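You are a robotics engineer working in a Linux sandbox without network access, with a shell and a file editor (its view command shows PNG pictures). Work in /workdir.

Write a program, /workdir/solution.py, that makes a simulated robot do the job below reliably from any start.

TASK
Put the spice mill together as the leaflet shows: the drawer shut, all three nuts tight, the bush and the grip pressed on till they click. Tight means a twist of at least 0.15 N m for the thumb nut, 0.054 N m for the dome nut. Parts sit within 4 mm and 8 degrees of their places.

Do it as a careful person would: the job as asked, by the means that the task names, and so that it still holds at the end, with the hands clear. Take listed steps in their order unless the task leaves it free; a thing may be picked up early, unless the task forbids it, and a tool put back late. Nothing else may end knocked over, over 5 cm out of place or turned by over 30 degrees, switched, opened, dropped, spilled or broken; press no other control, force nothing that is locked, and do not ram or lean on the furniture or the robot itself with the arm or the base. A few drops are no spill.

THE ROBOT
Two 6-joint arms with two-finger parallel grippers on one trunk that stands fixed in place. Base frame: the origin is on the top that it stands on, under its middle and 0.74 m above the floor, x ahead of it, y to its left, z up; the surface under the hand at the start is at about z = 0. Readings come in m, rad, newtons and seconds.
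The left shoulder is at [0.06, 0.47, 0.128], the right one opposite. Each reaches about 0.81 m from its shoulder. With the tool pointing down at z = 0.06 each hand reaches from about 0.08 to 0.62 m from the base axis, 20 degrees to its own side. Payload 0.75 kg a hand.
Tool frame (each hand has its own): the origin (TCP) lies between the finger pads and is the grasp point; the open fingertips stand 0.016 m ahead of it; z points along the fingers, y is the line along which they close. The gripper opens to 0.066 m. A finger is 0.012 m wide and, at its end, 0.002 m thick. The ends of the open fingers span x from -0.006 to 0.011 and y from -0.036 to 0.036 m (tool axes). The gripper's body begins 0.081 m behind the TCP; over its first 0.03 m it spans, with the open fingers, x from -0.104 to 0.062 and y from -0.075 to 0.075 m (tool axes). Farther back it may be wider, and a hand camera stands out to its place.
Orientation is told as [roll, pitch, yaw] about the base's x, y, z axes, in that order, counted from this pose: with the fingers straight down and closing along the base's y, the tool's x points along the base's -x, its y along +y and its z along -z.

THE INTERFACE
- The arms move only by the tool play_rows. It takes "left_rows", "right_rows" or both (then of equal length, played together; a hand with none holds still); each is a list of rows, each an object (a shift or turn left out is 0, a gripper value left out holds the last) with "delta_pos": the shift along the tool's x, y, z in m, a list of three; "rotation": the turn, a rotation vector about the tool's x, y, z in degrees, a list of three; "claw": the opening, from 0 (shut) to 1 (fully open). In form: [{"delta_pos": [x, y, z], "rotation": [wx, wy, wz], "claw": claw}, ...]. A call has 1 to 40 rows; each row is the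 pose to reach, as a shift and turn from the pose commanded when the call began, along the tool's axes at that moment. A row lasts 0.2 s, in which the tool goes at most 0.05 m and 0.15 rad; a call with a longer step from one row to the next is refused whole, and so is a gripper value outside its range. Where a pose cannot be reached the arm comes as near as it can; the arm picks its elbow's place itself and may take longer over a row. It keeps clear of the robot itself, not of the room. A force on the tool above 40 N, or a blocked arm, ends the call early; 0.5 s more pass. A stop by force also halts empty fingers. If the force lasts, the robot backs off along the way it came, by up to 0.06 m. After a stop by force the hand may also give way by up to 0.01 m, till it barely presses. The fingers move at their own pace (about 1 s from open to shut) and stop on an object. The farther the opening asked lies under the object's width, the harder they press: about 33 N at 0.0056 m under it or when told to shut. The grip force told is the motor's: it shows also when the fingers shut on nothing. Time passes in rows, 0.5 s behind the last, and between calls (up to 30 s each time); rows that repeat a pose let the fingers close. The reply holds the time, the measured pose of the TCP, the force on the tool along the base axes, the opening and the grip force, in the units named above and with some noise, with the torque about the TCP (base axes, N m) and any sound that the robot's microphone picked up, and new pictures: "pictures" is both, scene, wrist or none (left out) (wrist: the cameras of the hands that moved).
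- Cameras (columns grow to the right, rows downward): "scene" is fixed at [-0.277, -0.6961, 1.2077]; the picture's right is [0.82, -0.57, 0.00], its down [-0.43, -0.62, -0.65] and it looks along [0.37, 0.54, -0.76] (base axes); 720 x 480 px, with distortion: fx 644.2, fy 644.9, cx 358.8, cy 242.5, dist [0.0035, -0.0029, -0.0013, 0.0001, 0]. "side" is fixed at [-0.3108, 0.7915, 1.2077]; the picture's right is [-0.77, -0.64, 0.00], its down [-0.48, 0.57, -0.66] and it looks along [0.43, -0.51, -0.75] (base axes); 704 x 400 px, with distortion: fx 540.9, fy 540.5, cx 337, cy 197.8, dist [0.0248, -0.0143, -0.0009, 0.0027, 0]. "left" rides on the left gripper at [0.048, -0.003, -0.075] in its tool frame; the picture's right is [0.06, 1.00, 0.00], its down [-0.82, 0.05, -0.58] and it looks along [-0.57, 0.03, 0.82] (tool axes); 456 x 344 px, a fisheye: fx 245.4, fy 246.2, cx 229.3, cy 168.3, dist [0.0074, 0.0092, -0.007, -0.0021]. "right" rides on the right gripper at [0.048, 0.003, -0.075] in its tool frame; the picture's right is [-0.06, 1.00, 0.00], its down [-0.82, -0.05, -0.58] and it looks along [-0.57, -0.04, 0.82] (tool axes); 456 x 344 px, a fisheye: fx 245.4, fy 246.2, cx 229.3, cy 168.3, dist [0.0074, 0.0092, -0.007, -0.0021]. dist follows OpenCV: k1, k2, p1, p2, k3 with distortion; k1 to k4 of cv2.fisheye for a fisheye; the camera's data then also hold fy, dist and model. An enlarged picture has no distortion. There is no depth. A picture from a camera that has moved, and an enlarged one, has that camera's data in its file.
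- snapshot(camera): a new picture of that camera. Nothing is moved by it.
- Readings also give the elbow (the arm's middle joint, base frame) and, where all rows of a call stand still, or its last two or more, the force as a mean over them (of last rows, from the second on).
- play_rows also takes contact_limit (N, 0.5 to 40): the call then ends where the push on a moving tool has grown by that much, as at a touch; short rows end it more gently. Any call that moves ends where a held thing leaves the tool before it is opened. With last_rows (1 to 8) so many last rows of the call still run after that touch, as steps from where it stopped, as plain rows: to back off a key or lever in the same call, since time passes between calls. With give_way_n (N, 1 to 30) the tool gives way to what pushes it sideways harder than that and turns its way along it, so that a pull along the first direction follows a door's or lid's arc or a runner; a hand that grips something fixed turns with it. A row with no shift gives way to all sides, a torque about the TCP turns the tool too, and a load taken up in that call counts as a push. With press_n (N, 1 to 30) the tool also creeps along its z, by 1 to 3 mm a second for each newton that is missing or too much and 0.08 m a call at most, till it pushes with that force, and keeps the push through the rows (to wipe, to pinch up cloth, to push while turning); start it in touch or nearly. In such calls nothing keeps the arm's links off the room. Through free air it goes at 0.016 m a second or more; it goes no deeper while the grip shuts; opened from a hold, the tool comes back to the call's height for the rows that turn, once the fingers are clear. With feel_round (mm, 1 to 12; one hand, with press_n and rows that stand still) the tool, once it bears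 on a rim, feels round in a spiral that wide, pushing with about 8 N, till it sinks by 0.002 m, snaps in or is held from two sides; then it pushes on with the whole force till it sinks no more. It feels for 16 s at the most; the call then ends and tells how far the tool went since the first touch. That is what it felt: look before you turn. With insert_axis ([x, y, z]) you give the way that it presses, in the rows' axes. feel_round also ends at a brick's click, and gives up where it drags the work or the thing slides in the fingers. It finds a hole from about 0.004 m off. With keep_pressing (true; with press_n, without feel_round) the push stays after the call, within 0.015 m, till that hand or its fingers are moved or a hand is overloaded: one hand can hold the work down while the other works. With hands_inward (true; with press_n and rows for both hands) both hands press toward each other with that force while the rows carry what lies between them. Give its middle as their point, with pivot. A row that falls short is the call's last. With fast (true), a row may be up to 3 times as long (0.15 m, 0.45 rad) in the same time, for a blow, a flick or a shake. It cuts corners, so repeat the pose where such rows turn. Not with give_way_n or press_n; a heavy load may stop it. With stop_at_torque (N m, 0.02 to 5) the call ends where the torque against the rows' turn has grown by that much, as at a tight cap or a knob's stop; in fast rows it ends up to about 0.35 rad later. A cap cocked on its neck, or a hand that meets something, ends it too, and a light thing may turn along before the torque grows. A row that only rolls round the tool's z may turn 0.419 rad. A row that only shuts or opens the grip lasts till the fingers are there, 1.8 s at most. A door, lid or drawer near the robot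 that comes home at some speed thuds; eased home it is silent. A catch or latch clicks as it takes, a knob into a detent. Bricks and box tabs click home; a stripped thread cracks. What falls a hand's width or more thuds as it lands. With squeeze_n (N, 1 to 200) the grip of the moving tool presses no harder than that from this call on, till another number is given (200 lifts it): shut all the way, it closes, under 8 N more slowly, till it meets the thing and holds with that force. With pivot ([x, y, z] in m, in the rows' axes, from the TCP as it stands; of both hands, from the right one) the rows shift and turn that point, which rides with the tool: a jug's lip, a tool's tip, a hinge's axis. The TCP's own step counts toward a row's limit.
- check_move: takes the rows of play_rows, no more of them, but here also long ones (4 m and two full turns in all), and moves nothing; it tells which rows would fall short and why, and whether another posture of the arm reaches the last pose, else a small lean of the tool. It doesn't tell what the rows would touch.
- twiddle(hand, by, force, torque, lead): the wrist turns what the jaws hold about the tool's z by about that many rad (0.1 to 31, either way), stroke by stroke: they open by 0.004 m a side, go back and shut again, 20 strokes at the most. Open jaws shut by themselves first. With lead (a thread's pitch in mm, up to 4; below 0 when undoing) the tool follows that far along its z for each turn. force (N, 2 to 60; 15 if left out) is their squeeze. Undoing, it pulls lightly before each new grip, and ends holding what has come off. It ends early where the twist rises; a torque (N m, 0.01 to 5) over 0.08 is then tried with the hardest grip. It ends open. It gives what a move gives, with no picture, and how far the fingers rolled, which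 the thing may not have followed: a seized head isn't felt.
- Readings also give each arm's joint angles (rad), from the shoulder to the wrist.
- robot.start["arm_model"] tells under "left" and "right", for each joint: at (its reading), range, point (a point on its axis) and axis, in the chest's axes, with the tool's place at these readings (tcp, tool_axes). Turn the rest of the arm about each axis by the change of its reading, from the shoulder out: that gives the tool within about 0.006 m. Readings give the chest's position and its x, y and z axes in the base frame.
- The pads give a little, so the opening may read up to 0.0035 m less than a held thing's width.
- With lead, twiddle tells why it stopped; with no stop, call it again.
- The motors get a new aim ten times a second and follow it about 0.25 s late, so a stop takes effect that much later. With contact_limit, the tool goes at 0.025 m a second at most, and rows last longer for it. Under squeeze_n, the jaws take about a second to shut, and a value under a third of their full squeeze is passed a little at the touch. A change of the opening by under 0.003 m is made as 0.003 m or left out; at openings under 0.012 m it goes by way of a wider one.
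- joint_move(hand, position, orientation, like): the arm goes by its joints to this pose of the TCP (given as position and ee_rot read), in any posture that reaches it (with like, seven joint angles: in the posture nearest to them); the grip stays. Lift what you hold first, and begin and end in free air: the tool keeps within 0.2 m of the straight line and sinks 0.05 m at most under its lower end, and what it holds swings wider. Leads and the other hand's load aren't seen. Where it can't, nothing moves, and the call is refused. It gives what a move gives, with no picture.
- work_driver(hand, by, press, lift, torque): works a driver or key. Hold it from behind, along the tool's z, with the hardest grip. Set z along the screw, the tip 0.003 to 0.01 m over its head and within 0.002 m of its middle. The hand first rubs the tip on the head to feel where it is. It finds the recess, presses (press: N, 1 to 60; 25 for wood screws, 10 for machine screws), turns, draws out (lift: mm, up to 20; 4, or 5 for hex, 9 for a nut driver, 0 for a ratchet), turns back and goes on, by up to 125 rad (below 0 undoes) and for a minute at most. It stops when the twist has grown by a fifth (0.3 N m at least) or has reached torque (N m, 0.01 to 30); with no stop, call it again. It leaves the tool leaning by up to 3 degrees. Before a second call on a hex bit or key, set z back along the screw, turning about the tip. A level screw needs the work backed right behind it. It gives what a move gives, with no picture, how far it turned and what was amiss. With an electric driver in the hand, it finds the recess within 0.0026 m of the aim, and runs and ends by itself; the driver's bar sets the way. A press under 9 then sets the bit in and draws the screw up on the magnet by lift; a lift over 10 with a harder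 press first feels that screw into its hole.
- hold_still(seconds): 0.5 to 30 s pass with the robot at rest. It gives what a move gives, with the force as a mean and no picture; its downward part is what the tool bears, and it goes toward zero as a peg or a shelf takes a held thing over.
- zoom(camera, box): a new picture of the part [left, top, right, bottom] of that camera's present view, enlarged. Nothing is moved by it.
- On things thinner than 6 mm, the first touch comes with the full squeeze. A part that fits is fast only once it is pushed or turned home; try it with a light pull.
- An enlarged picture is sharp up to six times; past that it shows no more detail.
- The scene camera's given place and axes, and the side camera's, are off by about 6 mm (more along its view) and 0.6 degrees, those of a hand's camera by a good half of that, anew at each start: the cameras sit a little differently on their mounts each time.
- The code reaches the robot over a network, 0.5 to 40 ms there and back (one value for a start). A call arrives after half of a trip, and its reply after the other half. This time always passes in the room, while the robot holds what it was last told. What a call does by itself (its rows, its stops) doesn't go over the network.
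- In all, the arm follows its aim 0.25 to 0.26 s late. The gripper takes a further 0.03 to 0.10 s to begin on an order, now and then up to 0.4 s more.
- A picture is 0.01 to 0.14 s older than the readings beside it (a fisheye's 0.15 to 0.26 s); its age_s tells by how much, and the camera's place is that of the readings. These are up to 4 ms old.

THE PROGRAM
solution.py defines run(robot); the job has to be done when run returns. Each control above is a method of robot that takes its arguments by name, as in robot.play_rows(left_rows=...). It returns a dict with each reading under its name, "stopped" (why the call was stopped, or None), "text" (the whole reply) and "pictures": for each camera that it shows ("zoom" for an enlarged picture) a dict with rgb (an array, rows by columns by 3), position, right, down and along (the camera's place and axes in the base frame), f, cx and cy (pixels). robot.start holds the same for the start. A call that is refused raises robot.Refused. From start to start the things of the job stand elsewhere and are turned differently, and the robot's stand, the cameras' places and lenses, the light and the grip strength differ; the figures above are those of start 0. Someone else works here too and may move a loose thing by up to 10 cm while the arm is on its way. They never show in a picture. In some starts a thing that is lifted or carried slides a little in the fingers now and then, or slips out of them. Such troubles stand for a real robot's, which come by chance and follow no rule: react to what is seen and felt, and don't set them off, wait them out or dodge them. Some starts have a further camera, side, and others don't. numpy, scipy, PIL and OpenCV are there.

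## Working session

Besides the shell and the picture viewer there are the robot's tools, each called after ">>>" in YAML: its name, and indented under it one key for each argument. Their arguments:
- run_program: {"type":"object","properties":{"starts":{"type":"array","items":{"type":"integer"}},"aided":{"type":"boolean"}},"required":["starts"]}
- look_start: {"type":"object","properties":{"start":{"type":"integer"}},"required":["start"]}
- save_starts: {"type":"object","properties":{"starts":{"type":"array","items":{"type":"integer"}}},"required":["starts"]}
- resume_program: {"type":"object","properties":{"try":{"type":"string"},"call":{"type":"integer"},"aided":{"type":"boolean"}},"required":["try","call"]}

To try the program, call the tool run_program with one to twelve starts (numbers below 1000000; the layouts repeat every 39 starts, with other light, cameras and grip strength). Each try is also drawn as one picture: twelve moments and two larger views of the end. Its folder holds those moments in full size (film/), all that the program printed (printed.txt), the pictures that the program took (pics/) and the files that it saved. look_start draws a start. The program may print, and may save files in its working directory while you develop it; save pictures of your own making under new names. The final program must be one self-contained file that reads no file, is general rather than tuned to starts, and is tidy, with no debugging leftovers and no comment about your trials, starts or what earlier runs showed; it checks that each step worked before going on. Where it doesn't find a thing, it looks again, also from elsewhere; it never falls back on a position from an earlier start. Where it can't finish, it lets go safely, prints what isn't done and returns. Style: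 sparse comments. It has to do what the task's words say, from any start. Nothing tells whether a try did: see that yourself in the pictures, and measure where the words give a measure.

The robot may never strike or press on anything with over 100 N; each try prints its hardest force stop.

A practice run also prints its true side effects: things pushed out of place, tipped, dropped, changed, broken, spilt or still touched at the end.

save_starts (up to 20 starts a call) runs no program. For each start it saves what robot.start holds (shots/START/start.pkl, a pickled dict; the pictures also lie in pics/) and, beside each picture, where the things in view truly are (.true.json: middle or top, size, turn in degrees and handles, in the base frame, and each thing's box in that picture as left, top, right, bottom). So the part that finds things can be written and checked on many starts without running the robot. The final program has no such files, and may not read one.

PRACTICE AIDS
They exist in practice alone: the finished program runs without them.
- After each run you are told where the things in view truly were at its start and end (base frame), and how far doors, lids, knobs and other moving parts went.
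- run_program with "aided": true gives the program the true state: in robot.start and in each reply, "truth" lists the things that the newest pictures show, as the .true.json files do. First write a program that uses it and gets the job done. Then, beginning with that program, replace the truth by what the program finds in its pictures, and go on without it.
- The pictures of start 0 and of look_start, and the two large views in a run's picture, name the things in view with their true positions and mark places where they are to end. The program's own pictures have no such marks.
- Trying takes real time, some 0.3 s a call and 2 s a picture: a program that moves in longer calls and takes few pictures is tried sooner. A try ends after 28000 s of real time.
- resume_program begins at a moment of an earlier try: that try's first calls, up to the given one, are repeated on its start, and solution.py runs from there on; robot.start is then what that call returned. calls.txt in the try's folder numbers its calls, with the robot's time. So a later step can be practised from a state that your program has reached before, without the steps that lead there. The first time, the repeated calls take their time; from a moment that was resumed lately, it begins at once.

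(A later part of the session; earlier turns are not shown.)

```bash
cd /workdir && cat src/find.py
```

```text
# ---------------------------------------------------------------- finding things

SHEET = 51, 93
GRID = np.indices(SHEET).reshape(2, -1).T - [2, 46]
CELLS = np.c_[GRID * 0.015, np.full(len(GRID), 0.008)]
HANDY = (GRID % 2 == 0).all(1) & (np.abs(CELLS[:, 0] - 0.27) < 0.19) & (np.abs(CELLS[:, 1]) < 0.46)
FAR = 0.62
LEAFLET = Block((-3, 120), (-212, 212), (0, 300), T=pose(ry(26 * DEG)))
# Colours as brightness, redness and yellowness, in logarithms, against those of the table.
TINT = np.array([[1 / 3, 1 / 3, 1 / 3], [1, -1, 0], [0.5, 0.5, -1]], np.float32)
SHADE = np.array([1, -0.15, -0.2])
TINTS = {DRAWER: (-0.45, 0.16, 0.23), SPINDLE: (-0.2, -0.05, -0.2), RING: (-0.84, 0.05, -0.03), HOPPER: (-0.46, 0.2, 0.83),
         BRIDGE: (-0.49, -0.47, -0.2), THUMB_NUT: (-0.47, 0.14, 0.81), BUSH: (0.29, -0.13, -0.32), SPACER: (-1.09, -0.03, -0.22),
         COLLAR: (-0.14, -0.08, -0.22), CRANK: (-0.49, -0.47, -0.2), DOME_NUT: (-0.14, -0.02, -0.1), GRIP: (-0.41, 0.36, 0.43),
         WOOD: (0.02, 0.03, 0.09)}


def edge_energy(view):
    mix = np.array([[0.45, 0.45, 0.45], [1.8, -1.8, 0], [0.9, 0.9, -1.8]], np.float32)
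    im = cv2.GaussianBlur(view.log @ mix.T, (0, 0), 0.7)
    return np.sqrt(sum((cv2.Sobel(im, -1, *d, scale=0.125)**2).sum(2) for d in ((1, 0), (0, 1))))


def eroded(mask, size):
    return cv2.erode(mask.astype(np.uint8), np.ones((size, size))) > 0


def unhidden(eye, P, ok, blocks, margin):
    ok = ok.copy()
    for block in blocks:
        ok[ok] = ~block.hides(eye, P[ok], margin)
    return ok


def woody(tint):
    """The colours against the table's, and how far each is from the table's, lit or shaded."""
    likely = (np.abs(tint[:, 1] - 0.19) < 0.17) & (np.abs(tint[:, 2] - 0.43) < 0.25) & (tint[:, 0] > 4.3)
    tint = tint - (np.median(tint[likely], 0) if likely.any() else 0)
    return tint, np.linalg.norm((tint - np.clip(tint[:, :1], -0.8, 0.2) * SHADE) / [0.35, 0.1, 0.13], axis=1)


Match = collections.namedtuple('Match', 'score T shown edges')


class Study:
    """Finds out what an enlarged picture shows on the table; the others are the bodies already known in it."""

    def __init__(self, view, camera, others):
        self.view, self.camera, self.others = view, camera, others
        self.shape = view.h // 3, view.w // 3
        px = np.indices(self.shape)[::-1].reshape(2, -1).T * 3 + 1.0
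        self.rays = view.rays(px)
        self.depth = first_hit(others, 0 * self.rays, self.rays)
        self.tint, self.off_wood = woody(view.sample(view.log, px) @ TINT.T)

    def image(self, values):
        return values.reshape(self.shape).astype(np.float32)

    def like(self, kind):
        off = np.linalg.norm((self.tint - TINTS[kind]) / [0.35, 0.1, 0.13], axis=1)
        return (off < 2.5) & ((off < self.off_wood + 0.3) | (kind is WOOD))

    def judge(self, kind, T):
        """Fits a pose that rests on the table, and rates it."""
        if kind is DOME_NUT and not kind.stands(T):
            return self.mirrored(kind, T, apply(T, kind.middle), 0.008)
        guess = self.view, kind.shape, inv(self.camera) @ T, self.others
        F, _, edges = fit(*guess, (10, 10, 0.5), (0.2, 0.2, 10), T[:3, :3])
        if abs(T[2, 2]) < 0.97:
            propped, _, better = fit(*guess, (10, 10, 2), (5, 5, 10), T[:3, :3])
            F, edges = (propped, better) if better > 1.2 * edges else (F, edges)
        return self.rate(kind, F, edges)

    def rate(self, kind, F, edges):
        """How well edges and colour agree with a pose in the camera's frame, and how much of the part shows."""
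        depth = first_hit([(kind.shape, F)], 0 * self.rays, self.rays)
        inside = depth < self.depth
        away = cv2.distanceTransform(self.image(np.isinf(depth)).astype(np.uint8), cv2.DIST_L2, 3).ravel() * 3 * norm(F[:3, 3]) / self.view.f[0]
        around = (away > 0.002) & (away < 0.007) & np.isinf(self.depth)
        if inside.sum() < 20 or around.sum() < 20:
            return Match(0.0, self.camera @ F, 0.0, 0.0)
        colour = norm((np.median(self.tint[inside], 0) - TINTS[kind]) / [0.2, 0.06, 0.1])
        filled, apart = self.like(kind)[inside].mean(), (self.off_wood[around] < 1.3).mean()
        X = apply(F, kind.points)
        far = np.linalg.norm(X, axis=1)
        shown = self.view.inside(self.view.pixels(X)) & (first_hit(self.others, 0 * X, X / far[:, None]) > far)
        if kind is WOOD:
            hole = np.linalg.norm(np.cross(self.rays, apply(F, (0, 0, 0.022))), axis=1) < 0.003
            edges *= np.clip(-3 * self.tint[hole, 0].sum() / max(hole.sum(), 1), 0, 1)
        T = self.camera @ F
        return Match(kind.odds(T) * edges * min(1, filled + 0.3) * apart**2 / (1 + (colour / 5)**4), T, shown.mean(), edges)

    def propose(self, kind, rest, middle, reach):
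        """The likeliest poses of a part that rests so within reach of the middle."""
        view, C, eye = self.view, inv(self.camera), self.camera[:3, 3]
        pixel, height = norm(eye - middle) / view.f[0], apply(rest, kind.middle)[2]
        like = self.like(kind) & np.isinf(self.depth)
        if like.sum() * (3 * pixel)**2 < 0.003 * kind.radius:
            return []
        n = 2 * round(0.0007 / pixel) + 3
        gate = np.clip(3 * cv2.blur(self.image(like), (n, n)), 0, 1)

        def slide(p, yaw, reach, cell):
            T, score = coarse(view, kind.shape, C @ kind.on_table(rest, p, yaw), (), reach / pixel, max(2, round(cell / pixel)), gate)
            ray = apply(self.camera @ T, kind.middle) - eye
            return score, eye + ray * (height - eye[2]) / ray[2], yaw

        def polish(p, yaw):
            return max((slide(p, yaw + d * step, 0.008, 0.0012) for d in (-0.5, -0.25, 0, 0.25, 0.5)), key=first)

        step, cell = 0.008 / kind.radius, min(0.003, 0.1 * kind.radius)
        if kind.stands(rest):
            return [kind.on_table(rest, slide(slide(middle, 0, reach, cell)[1], 0, 0.004, 0.001)[1], 0)]
        span = 2 * math.pi / {WOOD: 4, BRIDGE: 2}.get(kind, 1)
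        tries = sorted((slide(middle, yaw, reach, cell) for yaw in np.arange(0, span, step)), key=first)[-3:]
        _, p, yaw = max((polish(p, yaw) for _, p, yaw in tries), key=first)
        return [kind.on_table(rest, p, yaw), kind.on_table(rest, *polish(p, yaw + span / 2)[1:])]

    def mirrored(self, kind, rest, middle, reach):
        """Fits a polished, fluted part: it differs from the table only where it mirrors what is above, in stripes along its axis."""
        eye, height, rays = self.camera[:3, 3], apply(rest, kind.middle)[2], self.rays @ self.camera[:3, :3].T
        under = eye + rays * ((height - eye[2]) / rays[:, 2])[:, None]
        near = self.image(np.linalg.norm(under - middle, axis=1) < reach)
        size = 2 * round((kind.radius + 0.003) * self.view.f[0] / norm(middle - eye) / 3) + 1
        window = cv2.getStructuringElement(cv2.MORPH_ELLIPSE, (size, size)).astype(np.float32)
        total = lambda image, kernel: cv2.filter2D(image, -1, kernel, borderType=cv2.BORDER_CONSTANT)
        seen = self.image(np.clip(self.off_wood - 1, 0, 1) * np.isinf(self.depth))
        slope = np.stack(np.gradient(self.image(self.tint[:, 0]))[::-1], 2) * eroded(seen > 0.5, 3)[..., None]

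        def slide(p, yaw):
            T = kind.on_table(rest, p, yaw)
            depth = first_hit([(kind.shape, T)], 0 * rays + eye, rays)
            P = eye + rays * np.minimum(depth, 1)[:, None]
            n = np.cross(*np.gradient(P.reshape(*self.shape, 3), axis=(0, 1))).reshape(-1, 3)
            sky = (rays[:, 2] * (n * n).sum(1) > 2 * (rays * n).sum(1) * n[:, 2]) & (depth < 1)
            a, b = (self.view.pixels(apply(inv(self.camera) @ T, [kind.middle, kind.middle + MM * EZ])) - 1) / 3
            flank = np.abs(apply(inv(T), P)[:, 2] - 0.006) < 0.0045
            patch, flutes = (cv2.getRectSubPix(self.image(m), (size, size), tuple(a)) for m in (sky, sky & flank))
            overlap = 2 * total(seen, patch * window) / (total(seen, window) + patch.sum() + 1) * near
            lengthwise, any_way = (total(self.image(e), flutes).ravel()[overlap.argmax()] for e in ((slope @ unit(b - a))**2, (slope**2).sum(2)))
            stripes = (any_way - lengthwise) / (any_way + 0.001 * flutes.sum() + 0.01)
            return overlap.max() * max(stripes, 0)**0.5, under[overlap.argmax()], yaw

        score, p, yaw = 0, middle, 0
        for yaws in (range(0, 360, 20), range(-16, 17, 4)):
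            score, p, yaw = max([slide(p, yaw + a * DEG) for a in yaws], key=first)
        return self.rate(kind, inv(self.camera) @ kind.on_table(rest, p, yaw), 0.52 * score**2)

    def match(self, kind, middle, reach, strayed):
        """How such a part fits the picture best; one that has strayed may have fallen over."""
        matches = [Match(0.0, None, 0.0, 0.0)]
        for rest in kind.rests if strayed else kind.rests[:1]:
            if kind is DOME_NUT and not kind.stands(rest):
                matches.append(self.mirrored(kind, rest, middle, reach))
            else:
                matches += [self.judge(kind, T) for T in self.propose(kind, rest, middle, reach)]
        return max(matches, key=first)

    def best(self, middle, reach, least, strayed):
        """The part that the picture shows best, if it shows one well."""
        match, kind = max(((self.match(kind, middle, reach, kind in strayed), kind) for kind in KINDS),
                          key=lambda found: found[0].score * found[1].radius**0.25)
        return Part(kind, match.T) if match.score > least and match.shown > 0.7 else None


class Finder(Scene):
    """Keeps a map of the table's cells: which were seen clean, and how often one showed something unknown."""

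    def in_sight(self, arm, camera, P):
        """Which points a camera on the open hand would show."""
        local = apply(inv(camera), P)
        ok = arm.wide.inside(arm.wide.pixels(local), 4)
        rays = local[ok] / np.linalg.norm(local[ok], axis=1)[:, None]
        ok[ok] = np.isinf(first_hit([(fingers(OPEN), inv(arm.mount))], 0 * rays, rays))
        return unhidden(camera[:3, 3], P, ok, self.fixed + [b for p in self.parts if p.fitted for b in p.blocks()], 0.004)

    def find_leaflet(self):
        """The leaflet stands behind the mill; its white margin tells where."""
        poses = np.mgrid[0.15:0.31:0.005, -0.18:0.18:0.01, -0.3:0.3:0.02].reshape(3, -1)
        rim = [(y, 0, 0, 1) for y in np.linspace(-200, 200, 17)] + [(s * 210, z, -s, 0) for s in (1, -1) for z in range(15, 130, 20)]
        rim = np.array(rim) * MM
        px, py, yaw = poses[:, :, None]
        score = 0
        for arm in self.arms:
            for _ in itertools.islice(self.outlooks(arm, (0.22, 0, 0), ((0, 45, 0.5), (0, 50, 0.55), (0, 55, 0.6))), 1):
                view = arm.snapshot()
                white = view.log[..., 2] - view.log[..., 0] + 0.3 * view.log[..., 1]
                white = np.clip(white - np.median(white[:100, 100:-100]), 0, 0.4)
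                for side in (1, -1):
                    y, s = (rim[:, :2] + 4 * side * rim[:, 2:]).T
                    x, z = s * math.sin(27 * DEG), s * math.cos(27 * DEG)
                    P = np.stack(np.broadcast_arrays(px + x * np.cos(yaw) - y * np.sin(yaw), py + x * np.sin(yaw) + y * np.cos(yaw), z), 2)
                    pixels = view.pixels(apply(inv(arm.camera), P.reshape(-1, 3)))
                    score = score + side * view.sample(white, pixels.reshape(len(P), -1, 2)).mean(1)
            self.park(arm)
        x, y, yaw = poses[:, np.argmax(score)]
        if np.max(score) > 0.06:
            self.fixed[-1] = LEAFLET.placed(pose(rz(yaw), (x, y, 0)))

    def missing(self):
        return [k for k in KINDS if sum(p.kind is k for p in self.parts) < (2 if k is THUMB_NUT else 1)]

    def loose(self, kind):
        return [p for p in self.parts if p.kind is kind and not p.fitted]

    def study(self, arm, points, margin, skip=None):
        return Study(arm.zoom(points, margin), arm.camera, self.bodies(arm, np.mean(points, 0), skip))

    def identify(self, arm, P, least):
        middle = (P.min(0) + P.max(0)) / 2
        part = self.study(arm, P, 0.03).best(middle, np.linalg.norm(P - middle, axis=1).max() + 0.015, least, self.strayed)
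        if part:
            wanted = part.kind in self.missing()
            stale = [p for p in self.loose(part.kind) if norm(p.middle - part.middle) < (0.012 if wanted else 0.13)]
            if len(stale) == 1:
                self.parts.remove(stale[0])
            elif not wanted:
                return None
        return part

    def table_top(self, arm, view):
        """The point of the table behind each pixel, whether it is in view, and whether the top reaches that far."""
        eye, shape = arm.camera[:3, 3], (view.h, view.w)
        rays = view.rays(np.indices(shape)[::-1].reshape(2, -1).T) @ arm.camera[:3, :3].T
        P = eye + rays * ((0.008 - eye[2]) / np.minimum(rays[:, 2], -0.1))[:, None]
        shown = rays[:, 2] < -0.57
        shown[shown] = self.in_sight(arm, arm.camera, P[shown])
        shown = unhidden(eye, P, shown, arm_blocks(self.other(arm)) + arm_blocks(arm)[:1], 0.005)
        shown = eroded(shown.reshape(shape), 9).ravel()
        wood = shown.copy()
        wood[shown] = woody(view.log.reshape(-1, 3)[shown] @ TINT.T)[1] < 1
        wood = eroded(wood.reshape(shape), 5)
        labels = cv2.connectedComponents(wood.astype(np.uint8))[1].ravel()
        core = np.all(np.abs(apply(inv(self.origin), P)[:, :2] - [0.33, 0]) < [0.28, 0.55], 1) & wood.ravel()
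        top = P[np.isin(labels, labels[core]), :2][::5]
        if len(top) < 100:
            return P, shown, np.zeros(len(P), bool)
        sides = ConvexHull(top).equations
        return P, shown, (P[:, :2] @ sides[:, :2].T + sides[:, 2]).max(1) < -0.008

    def look(self, arm, least):
        """Takes a wide picture and a close one of each unknown thing in it."""
        view = arm.snapshot()
        eye, shape = arm.camera[:3, 3], (view.h, view.w)
        P, shown, top = self.table_top(arm, view)
        free = unhidden(eye, P, shown & top, [b for p in self.parts if not p.fitted for b in p.blocks()], 0.008)
        energy, tried = edge_energy(view), apply(inv(self.origin), P)[:, 0] > FAR
        for _ in range(12):
            heat = cv2.GaussianBlur(energy * free.reshape(shape), (0, 0), 2.5)
            warm = heat.ravel() * ~tried
            if warm.max() < 0.045 or not self.missing():
                break
            labels = cv2.connectedComponents((heat > 0.036).astype(np.uint8))[1].ravel()
            blob = (labels == labels[warm.argmax()]) & (np.linalg.norm(P - P[warm.argmax()], axis=1) < 0.16)
            part = self.identify(arm, P[blob], least)
            if part:
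                self.parts.append(part)
                free = unhidden(eye, P, free, part.blocks(), 0.008)
            else:
                tried |= blob
        px = view.pixels(apply(inv(arm.camera), self.cells))
        at_cells = lambda mask: (view.sample(eroded(mask.reshape(shape), 7).astype(np.uint8), px) > 0) & view.inside(px, 8)
        clean = at_cells(shown & top & (heat.ravel() < 0.045))
        self.clean |= clean
        self.odd += at_cells(shown) & ~clean

    def search(self, where, least=0.15, enough=math.inf):
        """Looks at these cells from one place after another, while a part is missing or enough new cells can be seen."""
        self.clean[where], self.odd[where] = False, 0
        posts = [(arm, post(arm, heading, reach, 0.28, lean)) for arm in self.arms for heading in range(-60, 121, 15)
                 for reach in (0.16, 0.26, 0.36, 0.46) for lean in (0, 20)]
        posts = [(arm, q) for arm, q in posts if q is not None and self.free(arm, q)]
        shown = []
        for arm, q in posts:
            camera = arm.at(q) @ arm.mount
            near = np.linalg.norm(self.cells - camera[:3, 3], axis=1) < 1.45 * camera[2, 3]
            near[near] = self.in_sight(arm, camera, self.cells[near])
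            shown.append(eroded(near.reshape(SHEET), 3).ravel() & where)
        worth, last = np.where(CELLS[:, 0] > FAR, 0.5, 1.0), None
        while posts and (self.missing() or enough < math.inf):
            gains = np.array(shown) @ (worth * ~self.clean * (self.odd < 3)) * [1 if arm is last else 0.6 for arm, _ in posts]
            best = gains.argmax()
            if gains[best] < (3 if set(self.missing()) - {WOOD} else min(enough, 50)):
                break
            last, q = posts.pop(best)
            worth[shown.pop(best)] *= 0.4
            self.park(self.other(last))
            self.travel(last, q, claw=OPEN)
            self.look(last, least)

    def find(self):
        """Finds what is missing, first round where it was lost and then everywhere."""
        areas = [np.ones(len(CELLS), bool)]
        if self.lost_near is not None:
            areas.insert(0, np.linalg.norm((self.cells - self.lost_near)[:, :2], axis=1) < 0.17)
        for where, least in itertools.product(areas, (0.15, 0.1)):
            if set(self.missing()) - {WOOD}:
                self.search(where, least)
        self.lost_near = None

    def survey(self):
        self.cells = apply(self.origin, CELLS)
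        self.clean, self.odd = np.zeros(len(CELLS), bool), np.zeros(len(CELLS), int)
        self.find_leaflet()
        self.search(np.ones(len(CELLS), bool), enough=60)
        self.find()
        beside = np.abs(apply(inv(self.fixed[-1].T), self.cells)[:, 1]) > 0.24
        unknown = (~self.clean & beside & (CELLS[:, 0] > FAR - 0.02)).reshape(SHEET)
        for band in np.array_split(np.arange(SHEET[1]), 19):
            rows = np.flatnonzero(unknown[:, band].any(1))
            if len(rows):
                corners = CELLS.reshape(*SHEET, 3)[rows[0], band] / MM
                self.fixed.insert(0, Block((corners[0, 0], 900), (corners[0, 1] - 8, corners[-1, 1] + 8), (0, 190), T=self.origin))

    def sight(self, arm, part):
        """Measures a loose part's place anew; tells whether it is there."""
        study = self.study(arm, apply(part.T, part.kind.points), 0.02, part)
        kind, eye = part.kind, arm.camera[:3, 3]
        near = coarse(study.view, kind.shape, inv(arm.camera) @ part.T, study.others, 0.008 * study.view.f[0] / norm(part.middle - eye))[0]
        ray = apply(arm.camera @ near, kind.middle) - eye
        here = study.judge(kind, shift(*eye + ray * (part.middle - eye)[2] / ray[2] - part.middle) @ part.T)
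        if here.edges > 0.13 and norm(apply(here.T, kind.middle) - part.middle) < 0.005:
            here = here._replace(score=max(here.score, 0.1))
        other = study.match(kind, part.middle, 0.03, kind in self.strayed)
        match = other if other.score > 1.15 * here.score else here
        say('  sight', kind.name, match.score, match.edges, (apply(match.T, kind.middle) - part.middle) * 1000, tilt(match.T))
        if match.score > 0.095:
            part.T = match.T
        return match.score > 0.095
```

```bash
cd /workdir && cat src/parts.py src/geo.py
```

```text
# ---------------------------------------------------------------- the parts

POSTS = (62, -62)
LENGTH = 0.137
ACROSS = (85, -85, 95, -95, 110, -110, 125, -125, 140, -140)
FRAME = [box((-58, 58), (-79, 79), (76, 88)), tube(23.1, 28, 88, 94.5)]
FRAME += [Lathe([(0, 88), (6.85, 88), (6.85, 132.3), (2.7, 132.3), (2.7, 150.4), (1.7, 151.4), (0, 151.4)], (0, y, 0), soft=(4, 5)) for y in POSTS]
FRAME += [box((-49.7, 46), (s * 30.9, s * 57.2), (12, 76)) for s in (1, -1)]
FRAME += [Lathe([(0, 12), (4, 12), (4, 14.4), (0, 14.4)], (x, y, 0), soft=(2,)) for x in (48.5, -54.2) for y in (72, -72)]
PLINTH = [box((-67, 61), (-84, 84), (0, 12))]
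BODY_BLOCKS = [Block((-67, 61), (-84, 84), (0, 14)), Block((-51, 47), (-58, 58), (0, 88)), Block((-58, 58), (-79, 79), (76, 88)),
               Block(28, None, (88, 94.5))]
POST_BLOCKS = [Block(r, None, (88, z), (0, y)) for y in POSTS for r, z in ((7, 132.3), (3, 151.4))]
FRAME_BLOCKS = BODY_BLOCKS + POST_BLOCKS


def turns(n):
    return [pose(rz(2 * math.pi * i / n)) for i in range(n)]


def pinch(point, R, depth):
    """The tool's pose that has the point (mm) so deep between the fingertips."""
    return pose(R, np.array(point) * MM - R @ (PAD - depth * MM * EZ))


def astride(point, floor, best, azimuth=0, leans=(0, 5, 10, 15, 20, 25, 30, 40)):
    """Grasps from above with the fingertips just over the floor, each with a cost."""
    return [(pinch(point, attitude(azimuth * DEG, lean * DEG), (point[2] - floor - 5.2 * abs(math.sin(lean * DEG))) / math.cos(lean * DEG)),
             abs(lean - best) / 10) for lean in leans]


def coaxial(height, floor):
    """Grasps of a nut in which the wrist's axis runs through its middle."""
    return [(G @ shift(PAD[0]), 4 * cost) for G, cost in astride((0, 0, height), floor, 0, leans=(0, 3, 5, 7, 9, 12))]


def crosswise(heights, depths, best, leans=(-70, -60, -50, -40, -30, 40, 50, 60, 70, 80)):
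    """Grasps of a part that lies on its side; the leans are those of the tool once the part is upright."""
    return [(pinch((0, 0, z), attitude(0, lean * DEG), depth), abs((lean if best < 90 else abs(lean)) - best) / 15 + i / 2 + j / 2)
            for lean in leans for i, z in enumerate(heights) for j, depth in enumerate(depths)]


def tipping(height, middle):
    """Slanting grasps with which a part that has fallen over is turned on."""
    rows = (8.3, (-35, -40, -45, 45, 50, 55)), (middle, (70, -70, 90, -90, 110, -110)), (height - 8.3, (135, 140, 145, -125, -130, -135))
    return [(pinch((0, 0, z), attitude(0, lean * DEG), 5), 4) for z, leans in rows for lean in leans]


def lying(angle, middle, height):
    return shift(z=height * MM) @ pose(ry(angle * DEG)) @ shift(z=-middle * MM)


def resting(profile, angle):
    a = angle * DEG
    return lying(angle, 0, max(r * math.sin(a) - z * math.cos(a) for r, z in profile))


def both_ways(point, floor, leans=(0, 10, 20, 30, 40)):
    return [(G, cost + 2) for azimuth in (0, 180) for G, cost in astride(point, floor, 10, azimuth, leans)]


Grasp = collections.namedtuple('Grasp', 'T cost width')


class Kind:
    """A sort of part. Its grasps suit its seat; those in also, listed by width, serve only to move it on the table.
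    It is laid out in the first of its rests and can fall into the others."""

    def __init__(self, name, shape, blocks, width, grasps, also=(), rests=(np.eye(4),), round=True):
        self.name, self.shape, self.blocks, self.width, self.rests, self.round = name, shape, blocks, width * MM, rests, round
        self.grasps = [Grasp(G, cost, self.width) for G, cost in grasps]
        self.holds = self.grasps + [Grasp(G, cost, w * MM) for w, more in dict(also).items() for G, cost in more]
        self.points = np.vstack([b.points() for b in blocks])
        self.middle = (self.points.min(0) + self.points.max(0)) / 2
        self.radius = np.linalg.norm(self.points - self.middle, axis=1).max()

    def stands(self, T):
        """Whether the part looks the same from all sides in this pose."""
        return self.round and abs(T[2, 2]) > 0.97

    def odds(self, T):
        """The weight of a fit in this pose. An upturned thumb nut shows more edges, but faint ones."""
        return 1 if abs(tilt(T) - tilt(self.rests[0])) < 30 else 1.3 if self is THUMB_NUT and tilt(T) > 150 else 0.85

    def on_table(self, rest, p, yaw):
        return pose(rz(yaw), (p[0], p[1], 0)) @ shift(*-apply(rest, self.middle)[:2]) @ rest


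def turned(name, profile, width, grasps, soft=(), rest=np.eye(4), falls=(), **more):
    r, z = np.max(profile, 0)
    more.setdefault('blocks', [Block(r, None, (0, z))])
    return Kind(name, [Lathe(profile, soft=soft)], width=width, grasps=grasps, rests=[rest] + [resting(profile, a) for a in falls], **more)


DRAWER = Kind(
    'drawer',
    [box((-7.3, 0), (-31.7, 31.7), (0.3, 41.7)), box((82, 86), (-25.7, 25.7), (0, 34)), box((0, 84), (-25.7, 25.7), (0, 3)),
     Lathe([(0, 0), (5.1, 0), (5.1, 8.4), (10.5, 11.4), (10.5, 19.6), (9, 21.1), (0, 21.1)], (-7.3, 0, 22.2), ry(-90 * DEG), soft=(4, 5))]
    + [Hull([(x, s * y, z) for x, y in ((0, 29.6), (77, 29.6), (86, 26.9), (86, 25.7), (0, 25.7)) for z in (0, 36.2)]) for s in (1, -1)],
    [Block((-8, 0), (-32, 32), (0, 42)), Block((0, 86), (-29.6, 29.6), (0, 36.2)), Block((-28.5, -8), (-10.5, 10.5), (12, 33))],
    20, astride((-23, 0, 22.2), 10, 10, leans=range(0, 41, 5)) + astride((-25.5, 0, 22.2), 15, 10, leans=(-5, -10)), round=False,
    also={3.9: both_ways((35, 27.6, 32), 25) + both_ways((35, -27.6, 32), 25)})
SPINDLE = turned(
    'spindle', [(0, 0), (2.2, 0), (3.5, 1.8), (3.5, 21), (14.8, 21), (6.9, 43.1), (4.95, 43.1), (4.95, 115), (4.2, 115), (4.2, 127),
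                (3.1, 127), (3.1, 136), (2.1, 137), (0, 137)], 9.6, crosswise((65, 75, 90, 105), (7, 5, 3), -50), soft=(2, 7, 8, 11),
    blocks=[Block(3.5, None, (0, 21)), Block(14.8, None, (21, 28)), Block(11, None, (28, 43)), Block(5, None, (43, 137))],
    rest=lying(96, 68.5, 10.6), also={9.6: crosswise((60, 80, 100), (4,), 90, ACROSS)})
RING = turned('ring', [(16.9, 0), (23, 0), (23, 18.8), (16.9, 18.8)], 45, astride((0, 0, 14.5), 8.5, 25),
              falls=[90], also={45: tipping(18.8, 9.4)})
HOPPER = turned(
    'hopper', [(23.9, 0), (26.2, 0), (26.2, 14.1), (39.3, 35.2), (36.65, 35.2), (23.9, 14)], 2.5,
    [(pinch((-34.1, 0, 29), attitude(0, 32 * DEG, s * 90 * DEG) @ ry(a * DEG), 8), abs(a) / 20) for s in (1, -1) for a in (0, -20, 20)],
    blocks=[Block(26.2, None, (0, 15)), Block(33, None, (15, 26)), Block(39.3, None, (26, 35.3))],
    falls=[69.6, 180], also={52.4: tipping(15, 7)})
BRIDGE = Kind(
    'bridge',
    [tube(7.76, 13.9, 0, 10.8)] + [s for k in (1, -1) for s in (tube(3.74, 11, 0, 8.9, (k * 62, 0, 0)), box((k * 12, k * 53.6), (-7.5, 7.5), (0, 8.85)))],
    [Block((-62, 62), (-7.5, 7.5), (0, 9)), Block(13.9, None, (0, 11)), Block(11, None, (0, 9), (62, 0)), Block(11, None, (0, 9), (-62, 0))],
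    15, astride((-26, 0, 6), 1.5, 20) + [(G, cost + 3) for G, cost in astride((30, 0, 6), 1.5, 0, leans=(0, -10))], round=False)
THUMB_NUT = turned('thumb nut', [(4.3, 0), (8.7, 0), (8.7, 4.8), (13.4, 4.8), (13.4, 14), (3.4, 14), (3.4, 1)], 26.5, coaxial(9.5, 4.5),
                   soft=(6,), falls=[90, 180], also={26.5: astride((0, 0, 9.5), 4, 15, leans=(15, 25, 40)) + tipping(14, 9.5)})
BUSH = turned('bush', [(5.3, 0), (7.5, 0), (7.5, 7.7), (12.55, 7.7), (12.55, 16.6), (5.3, 16.6)], 24.5, astride((0, 0, 13), 8.5, 10),
              falls=[90, 57, 180], also={24.5: tipping(16.6, 12)})
SPACER = turned('spacer', [(5.6, 0), (10, 0), (10, 11), (6.6, 11), (5.6, 9.8)], 19.5, astride((0, 0, 7), 1.5, 10),
                falls=[90], also={19.5: tipping(11, 5.5)})
COLLAR = turned('collar', [(5.65, 0), (20, 0), (20, 8.6), (6.65, 8.6), (5.65, 7.4)], 39, astride((0, 0, 5.5), 1.5, 10),
                falls=[90], also={39: tipping(8.6, 4.3)})
CRANK = Kind(
    'crank',
    [Lathe([(0, 0), (11.95, 0), (11.95, 11.3), (0, 11.3)]), box((-3.8, 3.8), (-3.8, 3.8), (11.2, 11.32)), box((10, 73), (-5.6, 5.6), (0, 7.95)),
     Lathe([(0, 0), (9.95, 0), (9.95, 8), (3, 8), (3, 23), (2, 24), (0, 24)], (80.3, 0, 0), soft=(4,))],
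    [Block(12, None, (0, 11.3)), Block((0, 80), (-5.6, 5.6), (0, 8)), Block(10, None, (0, 8), (80.3, 0)), Block(3, None, (0, 24), (80.3, 0))],
    23, astride((0, 0, 7), 2.5, 10, leans=(-20, -10, 0, 5, 10, 15, 20, 30)), round=False, also={11.2: both_ways((38, 0, 5), 1.5)})
DOME_NUT = turned('dome nut', [(0, 0), (10.8, 0), (10.8, 12), (9, 12), (9, 14.2), (6.6, 17.5), (0, 19)], 21.5, coaxial(7.5, 2),
                  soft=(4, 5), falls=[90, 121], also={21.5: astride((0, 0, 7.5), 2, 15, leans=(15, 25, 40)) + tipping(14, 6)})
GRIP = turned('grip', [(2.8, 0), (11, 0), (12.3, 13.3), (14.2, 26.2), (11.3, 33.4), (0, 33.4), (0, 15), (2.8, 15)], 27.6,
              crosswise((24,), (7, 4), -50), soft=(2, 3), rest=lying(84.5, 17, 11.8), falls=[0, 180],
              also={27.6: crosswise((24,), (6,), 90, ACROSS), 24.3: [(G, cost + 2) for G, cost in crosswise((10,), (6,), 90, ACROSS)]})
WOOD = Kind('spindle block', [box((-35, 35), (-35, 35), (0, 22))], [Block((-35, 35), (-35, 35), (0, 22))], 70, [], round=False)
KINDS = [DRAWER, SPINDLE, RING, HOPPER, BRIDGE, THUMB_NUT, BUSH, SPACER, COLLAR, CRANK, DOME_NUT, GRIP, WOOD]


class Part:
    def __init__(self, kind, T):
        self.kind, self.T = kind, T
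        self.fitted, self.turned = False, 0.0

    @property
    def middle(self):
        return apply(self.T, self.kind.middle)

    def blocks(self):
        return [b.placed(self.T) for b in self.kind.blocks]
"""Assembles the spice mill with two arms, guided by the hand cameras."""
import collections
import contextlib
import itertools
import math

import cv2
import numpy as np
from scipy.spatial import ConvexHull
from scipy.spatial.transform import Rotation

MM = 0.001
DEG = math.pi / 180
EX, EY, EZ = np.eye(3)
DOWN = np.diag([-1.0, 1.0, -1.0])


class Trouble(Exception):
    """A step went wrong and may be tried again."""


class Unfinished(Exception):
    """The job cannot go on."""


# ---------------------------------------------------------------- geometry

def first(row):
    return row[0]


def norm(v):
    return float(np.linalg.norm(v))


def unit(v):
    return np.asarray(v, float) / norm(v)


def rot(v):
    return cv2.Rodrigues(np.asarray(v, float).reshape(3, 1))[0]


def rotvec(R):
    v = np.array([R[2, 1] - R[1, 2], R[0, 2] - R[2, 0], R[1, 0] - R[0, 1]]) / 2
    s, c = norm(v), (R[0, 0] + R[1, 1] + R[2, 2] - 1) / 2
    if c < -0.9:
        return Rotation.from_matrix(R).as_rotvec()
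    return v * math.atan2(s, c) / s if s > 1e-12 else v


def ry(a):
    c, s = math.cos(a), math.sin(a)
    return np.array([[c, 0, s], [0, 1, 0], [-s, 0, c]])


def rz(a):
    c, s = math.cos(a), math.sin(a)
    return np.array([[c, -s, 0], [s, c, 0], [0, 0, 1]])


def pose(R=None, p=(0, 0, 0)):
    T = np.eye(4)
    if R is not None:
        T[:3, :3] = R
    T[:3, 3] = p
    return T


def shift(x=0.0, y=0.0, z=0.0):
    return pose(None, (x, y, z))


def inv(T):
    return pose(T[:3, :3].T, -T[:3, :3].T @ T[:3, 3])


def apply(T, P):
    return np.asarray(P, float) @ T[:3, :3].T + T[:3, 3]


def moved(T, d):
    return T @ pose(rot(d[3:]), d[:3])


def offset(A, B):
    D = inv(A) @ B
    return np.concatenate([D[:3, 3], rotvec(D[:3, :3])])


def wrap(a, period=2 * math.pi):
    return (a + period / 2) % period - period / 2


def bearing(v):
    return math.atan2(v[1], v[0])


def info(mm, deg, R=np.eye(3)):
    """Information of a pose known to within mm and deg along the axes in which R is its attitude."""
    A = np.kron(np.eye(2), R)
    return A.T @ np.diag(1 / np.r_[np.ones(3) * mm * MM, np.ones(3) * deg * DEG]**2) @ A


def attitude(heading, lean=0.0, roll=0.0):
    """A tool pointing down, its tip swung by lean toward the heading."""
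    return rz(heading) @ ry(-lean) @ DOWN @ rz(roll)


def tilt(T):
    """The angle, in degrees, between a pose's z and the vertical."""
    return math.degrees(math.acos(np.clip(T[2, 2], -1, 1)))
```

```bash
cd /workdir && cat src/arm.py
```

```text
# ---------------------------------------------------------------- arms

SHOULDER = {'left': np.array([0.06, 0.47, 0.128]), 'right': np.array([0.06, -0.47, 0.128])}
SIGN = {'left': -1, 'right': 1}
UPPER, FORE, WRIST, BEND = math.hypot(0.06, 0.3), 0.3, 0.1997, math.atan2(0.06, 0.3)
LOW = np.array([-2.9, -1.6, BEND + 0.1, -2.0, 0.15, -2.9])
HIGH = np.array([2.9, 1.15, 3.0, 2.0, 2.14, 2.9])
MOUNT = {'left': pose(rot(np.radians([-28.09, -26.46, 83.63])), [0.0479, -0.00295, -0.07475]),
         'right': pose(rot(np.radians([-26.87, -28.54, 90.21])), [0.0479, 0.0028, -0.0757])}
OPEN = 0.066
PAD = np.array([0.0023, 0.0, 0.016])


def links(side, q):
    """The tool's pose, the elbow, the wrist and the joints' axes."""
    s = SIGN[side]
    A = rz(s * q[0])
    elbow = SHOULDER[side] + A @ ry(q[1]) @ [0.06, 0, 0.3]
    B = A @ ry(q[1] + q[2])
    wrist = elbow + B[:, 2] * FORE
    C = B @ rz(s * q[3])
    R = C @ ry(q[4]) @ rz(s * q[5])
    axes = np.array([s * EZ, A[:, 1], A[:, 1], s * B[:, 2], C[:, 1], s * R[:, 2]])
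    return pose(R, wrist + R[:, 2] * WRIST), elbow, wrist, axes


def fk(side, q):
    return links(side, q)[0]


def jacobian(side, q, point):
    _, elbow, wrist, axes = links(side, q)
    on = np.array([SHOULDER[side], SHOULDER[side], elbow, wrist, wrist, wrist])
    return np.vstack([np.cross(axes, point - on).T, axes.T])


def ik(side, T):
    s = SIGN[side]
    w = T[:3, 3] - T[:3, 2] * WRIST - SHOULDER[side]
    h, r, d = bearing(w), math.hypot(w[0], w[1]), norm(w)
    if d > UPPER + FORE - 1e-4 or r < 0.06:
        return None
    q1 = math.atan2(r, w[2]) - math.acos((UPPER**2 + d * d - FORE**2) / (2 * UPPER * d)) - BEND
    q2 = math.pi - math.acos((UPPER**2 + FORE**2 - d * d) / (2 * UPPER * FORE)) + BEND
    M = (rz(h) @ ry(q1 + q2)).T @ T[:3, :3]
    q = np.array([s * h, q1, q2, s * bearing(M[:, 2]), math.acos(np.clip(M[2, 2], -1, 1)), s * math.atan2(M[2, 1], -M[2, 0])])
    return q if np.all(q >= LOW) and np.all(q <= HIGH) else None


def weight(side, q):
    """The torque of the arm's own weight on each joint."""
    T, elbow, wrist, axes = links(side, q)
    lumps = [(0.3 * SHOULDER[side] + 0.7 * elbow, 0.79), (0.4 * elbow + 0.6 * wrist, 0.73), (apply(T, [-0.008, 0, -0.1]), 0.72)]
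    on = [SHOULDER[side], SHOULDER[side], elbow, wrist, wrist, wrist]
    first = [0, 0, 1, 2, 2, 2]
    return np.array([9.81 * sum(m * ((p - o)[0] * a[1] - (p - o)[1] * a[0]) for p, m in lumps[k:]) for o, a, k in zip(on, axes, first)])


SAG = np.array([0, 2.8, 2.1, 0, 6.6, 0]) * 0.001
DRAG = np.array([2.2, 5.8, 8, 3, 2.7, 4]) * 0.001
DRAG_BY_LOAD = np.array([0, 1.0, 0, 0, 0, 0]) * 0.001
STIFFNESS = np.array([70, 320, 280, 75, 130, 10])
HOP = np.array([0, 0, 0.012])
CARRIER = (27.8, -52), (26.4, -47.5), (22.7, -44.5), (-26.7, -52), (-21.7, -40), (16.3, -40), (-21.7, -85), (24.3, -85)


def fingers(opening):
    """The two blades and their two carriers, as the camera sees them."""
    y = opening * 500 + 0.6
    blades = [Hull([(x, s * (y + t), 16) for x in (-2.9, 7.5) for t in (0, 1)]
                   + [(x, s * (y + t), -40) for x in (-20.2, 20.3) for t in (4.45, 21)]) for s in (1, -1)]
    return blades + [Hull([(x, s * (y + t), z) for x, z in CARRIER for t in (5.5, 22)]) for s in (1, -1)]


def root(H, mm, deg):
    return np.linalg.cholesky(np.linalg.inv(np.linalg.inv(H) + np.linalg.inv(info(mm, deg)))).T


class Arm:
    """Joint vectors are true angles, the readings plus self.zero; poses are in the room's frame."""

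    def __init__(self, robot, side):
        self.robot, self.side = robot, side
        self.base, self.zero, self.mount = np.eye(4), np.zeros(6), MOUNT[side]
        self.sent = self.wide = self.held = self.grasp = self.planned = self.carrying = None
        self.mounts, self.sights, self.sounds = [], [], collections.Counter()
        self.take(robot.start)

    @property
    def q(self):
        return self.read + self.zero

    @property
    def aim(self):
        return self.sent + self.zero

    @property
    def T(self):
        return self.at(self.q)

    @property
    def camera(self):
        return self.T @ self.mount

    @property
    def wound(self):
        return SIGN[self.side] * self.q[5]

    def at(self, q):
        return self.base @ fk(self.side, q)

    def solve(self, T):
        return ik(self.side, inv(self.base) @ T)

    def heading(self, p):
        return bearing(np.asarray(p)[:2] - apply(self.base, SHOULDER[self.side])[:2])

    def take(self, reply):
        s = self.side
        q = np.delete(np.array(reply[s + '_joint angles'], float), 2)
        R = Rotation.from_euler('xyz', reply[s + '_ee_rot']).as_matrix() @ DOWN
        T = fk(s, q)
        w = np.array([1e4] * 3 + [1e3] * 3)
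        e = np.r_[reply[s + '_position'] - T[:3, 3], rotvec(R @ T[:3, :3].T)] * w
        J = jacobian(s, q, T[:3, 3]) * w[:, None]
        self.read = q + np.linalg.solve(J.T @ J + np.eye(6) / 0.0015**2, J.T @ e)
        self.opening = reply[s + '_opening']
        self.force, self.torque = np.array(reply[s + '_contact_force']), np.array(reply[s + '_torque'])
        self.stopped = reply['stopped'] or ('out of reach' if 'out of reach' in reply['text'] else None)
        heard = ' '.join(line for line in reply['text'].splitlines() if line.startswith('heard'))
        self.sounds.update(snap=heard.count('snap'), pop=heard.count('pop'))

    def lead(self, q, way):
        """How far the aim has to lie from q for joints that arrive there moving this way."""
        load = weight(self.side, q)
        return -SAG * load + way * (DRAG + DRAG_BY_LOAD * np.abs(load))

    def hold(self):
        """Aims at the present posture, so that the aim is known again."""
        self.sent = self.read + self.lead(self.q, 0)
        T = fk(self.side, self.sent)
        angles = Rotation.from_matrix(T[:3, :3] @ DOWN.T).as_euler('xyz')
        try:
            self.take(self.robot.joint_move(hand=self.side, position=T[:3, 3].tolist(), orientation=angles.tolist(),
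                                            like=np.insert(self.sent, 2, 0).tolist()))
        except self.robot.Refused:
            self.sent = self.read

    def send(self, aims, speed=1.0, claw=None, rest=0, **options):
        """Plays the way through these joint aims; tells whether it got to the end."""
        path, last = [], self.sent
        for aim in aims:
            aim = aim - self.zero
            probes = [fk(self.side, last + (aim - last) * t) for t in np.linspace(0, 1, 7)]
            steps = [offset(a, b) for a, b in zip(probes, probes[1:])]
            n = max(1, math.ceil(6 * max(max(norm(d[:3]) / 0.046, norm(d[3:]) / 0.14) for d in steps) / speed))
            path += [last + (aim - last) * (i + 1) / n for i in range(n)]
            last = aim
        path += [last] * rest
        while path:
            back = inv(fk(self.side, self.sent))
            rows = [back @ fk(self.side, q) for q in path[:40]]
            rows = [{'delta_pos': D[:3, 3].tolist(), 'rotation': np.degrees(rotvec(D[:3, :3])).tolist()} for D in rows]
            if claw is not None:
                self.carrying = None
                rows[0]['claw'] = float(np.clip(claw / OPEN, 0, 1))
            self.take(self.robot.play_rows(**{self.side + '_rows': rows}, **options))
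            why, self.sent, path = self.stopped, path[:40][-1], path[40:]
            if why:
                self.hold()
            if self.carrying and ('left the tool' in (why or '') or self.opening < 0.3 * self.carrying):
                self.carrying = None
                raise Trouble('the %s slipped out of the fingers' % self.held.kind.name)
            if why:
                self.stopped = why
                return False
        return True

    def go(self, path, **options):
        """Moves through these postures, allowing for sag and friction."""
        last, aims = self.q, [self.aim]
        for q in path:
            way = np.sign(q - last) * (np.abs(q - last) > 1e-4)
            aims.append(np.where(way == 0, aims[-1], q + self.lead(q, way)))
            last = q
        return self.send(aims[1:], **options)

    def relax(self):
        """Takes back the push on whatever the tool touches."""
        q = self.q
        self.send([np.clip(self.aim, q + self.lead(q, -0.7), q + self.lead(q, 0.7))], speed=0.3)

    def error(self, T, point):
        """What a point of the tool lacks in place and attitude, along the room's axes."""
        now = self.T
        return apply(T, point) - apply(now, point), rotvec(T[:3, :3] @ now[:3, :3].T)

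    def sway(self, moves, point, **options):
        """Takes the aim through these shifts and turns about a point of the tool, each counted from where it is now."""
        C = self.base @ fk(self.side, self.sent)
        pivot = apply(C, point)
        aims = [self.solve(shift(*pivot + step) @ pose(rot(turn)) @ shift(*-pivot) @ C) for step, turn in moves]
        return aims[-1] is not None and self.send([q + self.zero for q in aims if q is not None], **options)

    def nudge(self, step, turn=(0, 0, 0), point=PAD, via=(), **options):
        return self.sway([(step + d, turn) for d in (*via, 0)], point, **options)

    def push(self, force, point=PAD):
        """Bears with this force on what a point of the tool touches."""
        q = self.q
        torque = jacobian(self.side, q, apply(fk(self.side, q), point))[:3].T @ (force @ self.base[:3, :3])
        return self.send([q + self.lead(q, 0) + torque / STIFFNESS], speed=0.25, rest=1)

    def settle(self, T, point=PAD, mm=0.5, deg=1.0, hop=HOP):
        """Closes in on T. Each correction comes with a hop, so that the joints' friction always acts the same way."""
        for k in range(16):
            step, turn = self.error(T, point)
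            slack = 1 + 0.1 * k
            square = norm(turn / deg) < slack * DEG
            if square and norm(step / mm) < slack * MM:
                return True
            if norm(self.force) > 17 or not self.nudge(step * [0.7, 0.7, 0.6], turn * (0 if square else 0.7), point, [hop]):
                self.relax()
                break
        return norm(self.error(T, point)[0]) < 0.003

    def line(self, T, start=None):
        """The postures along a straight way to T."""
        start = self.T if start is None else start
        d = offset(start, T)
        n = max(1, math.ceil(max(norm(d[:3]) / 0.02, norm(d[3:]) / 0.14)))
        path = [self.solve(moved(start, d * (i + 1) / n)) for i in range(n)]
        if any(q is None for q in path):
            raise Trouble('a pose is out of reach')
        return path

    def claw(self, opening, **options):
        self.send([self.aim], claw=opening, **options)

    def roll(self, angle, speed=2.8, **options):
        """Turns the wrist clockwise, after the fingers have done what the options ask."""
        return self.send([self.aim, self.aim + np.eye(6)[5] * SIGN[self.side] * angle], speed, **options)

    def wait(self, seconds=0.5):
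        self.take(self.robot.hold_still(seconds=seconds))

    def hand(self):
        return fingers(self.opening), inv(self.mount)

    def snapshot(self):
        self.wait()
        self.wide = View(self.robot.snapshot(camera=self.side)['pictures'][self.side])
        return self.wide

    def zoom(self, points, margin=0.0):
        """An enlarged picture that holds these points of the room."""
        self.wait()
        P = apply(inv(self.camera), points)
        px = self.wide.pixels(P)
        lo, hi = px.min(0), px.max(0)
        size = np.array([self.wide.w, self.wide.h]) - 1
        scale = self.wide.f[0] / norm(P.mean(0))
        half = np.clip((hi - lo) / 2 + margin * scale, max(0.045 * scale, 28), None)
        half = np.minimum(np.maximum(half, 0.7 * half.max()), size / 2)
        mid = np.clip((lo + hi) / 2, half, size - half)
        box = np.r_[mid - half, mid + half].round().astype(int).tolist()
        return View(self.robot.zoom(camera=self.side, box=box)['pictures']['zoom'])

    def gaze(self, target, azimuth, slant, distance, roll=0.0):
        """The tool pose whose camera sees the target in the upper half of its picture."""
        R = attitude(azimuth, slant - 22 * DEG, roll)
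        eye = np.asarray(target) - distance * R @ ry(-22 * DEG) @ EZ
        return pose(R, eye - R @ self.mount[:3, 3])

    def see_fingers(self, view):
        """Measures how the camera sits on the hand from the outline of the open fingers."""
        shape, nominal = fingers(self.opening), inv(MOUNT[self.side])
        blades, carriers, fits = shape[:2], shape[2:], []
        for dz in np.arange(-12, 13, 4) * MM:
            T0 = shift(z=-dz) @ nominal
            T = pose(T0[:3, :3], coarse(view, blades, T0, [(carriers, T0)], 35, 2)[0][:3, 3])
            fits.append(refine(view, blades, T, (nominal, info(6, 0.4)), [(carriers, T)], (6, 3, 2), only=True))
        self.mounts.append(max(fits, key=lambda fit: fit[2]))
        best = sorted(self.mounts, key=lambda fit: -fit[2])[:3]
        self.mount = moved(MOUNT[self.side], np.median([offset(MOUNT[self.side], inv(T)) for T, _, _ in best], 0))
        self.finger_fit = inv(self.mount), root(best[0][1], 0.3, 0.2)

    def calibrate(self, nominal):
        """Fits base, joint zeros and camera mount to the sights of the mill; returns the sights' misfits."""
        S = shift(*SHOULDER[self.side])
        spread = np.r_[np.array([20, 20, 3]) * MM, np.array([0.3, 0.3, 3, 0.2, 0.2, 3, 2, 5]) * DEG, [5 * MM] * 3, [0.4 * DEG] * 3]

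        def misfit(x):
            self.base, self.zero = nominal @ moved(S, x[:6]) @ inv(S), np.r_[0, x[6:11]]
            self.mount = moved(MOUNT[self.side], x[11:])
            rows = [A @ offset(T, inv(self.at(read + self.zero) @ self.mount)) for read, T, A in self.sights]
            return np.concatenate([*rows, self.finger_fit[1] @ offset(self.finger_fit[0], inv(self.mount)), x / spread])

        x = np.zeros(17)
        for k in range(7):
            r = misfit(x)
            J = np.stack([misfit(x + 1e-6 * e) - r for e in np.eye(17)], 1) / 1e-6
            w = np.r_[1 / np.sqrt(1 + r[:-17]**2 / (4 if k > 1 else 1e4)), np.ones(17)]
            x = x - np.linalg.solve((J.T * w) @ J, J.T @ (w * r))
        return np.linalg.norm(misfit(x)[:6 * len(self.sights)].reshape(-1, 6), axis=1)
```

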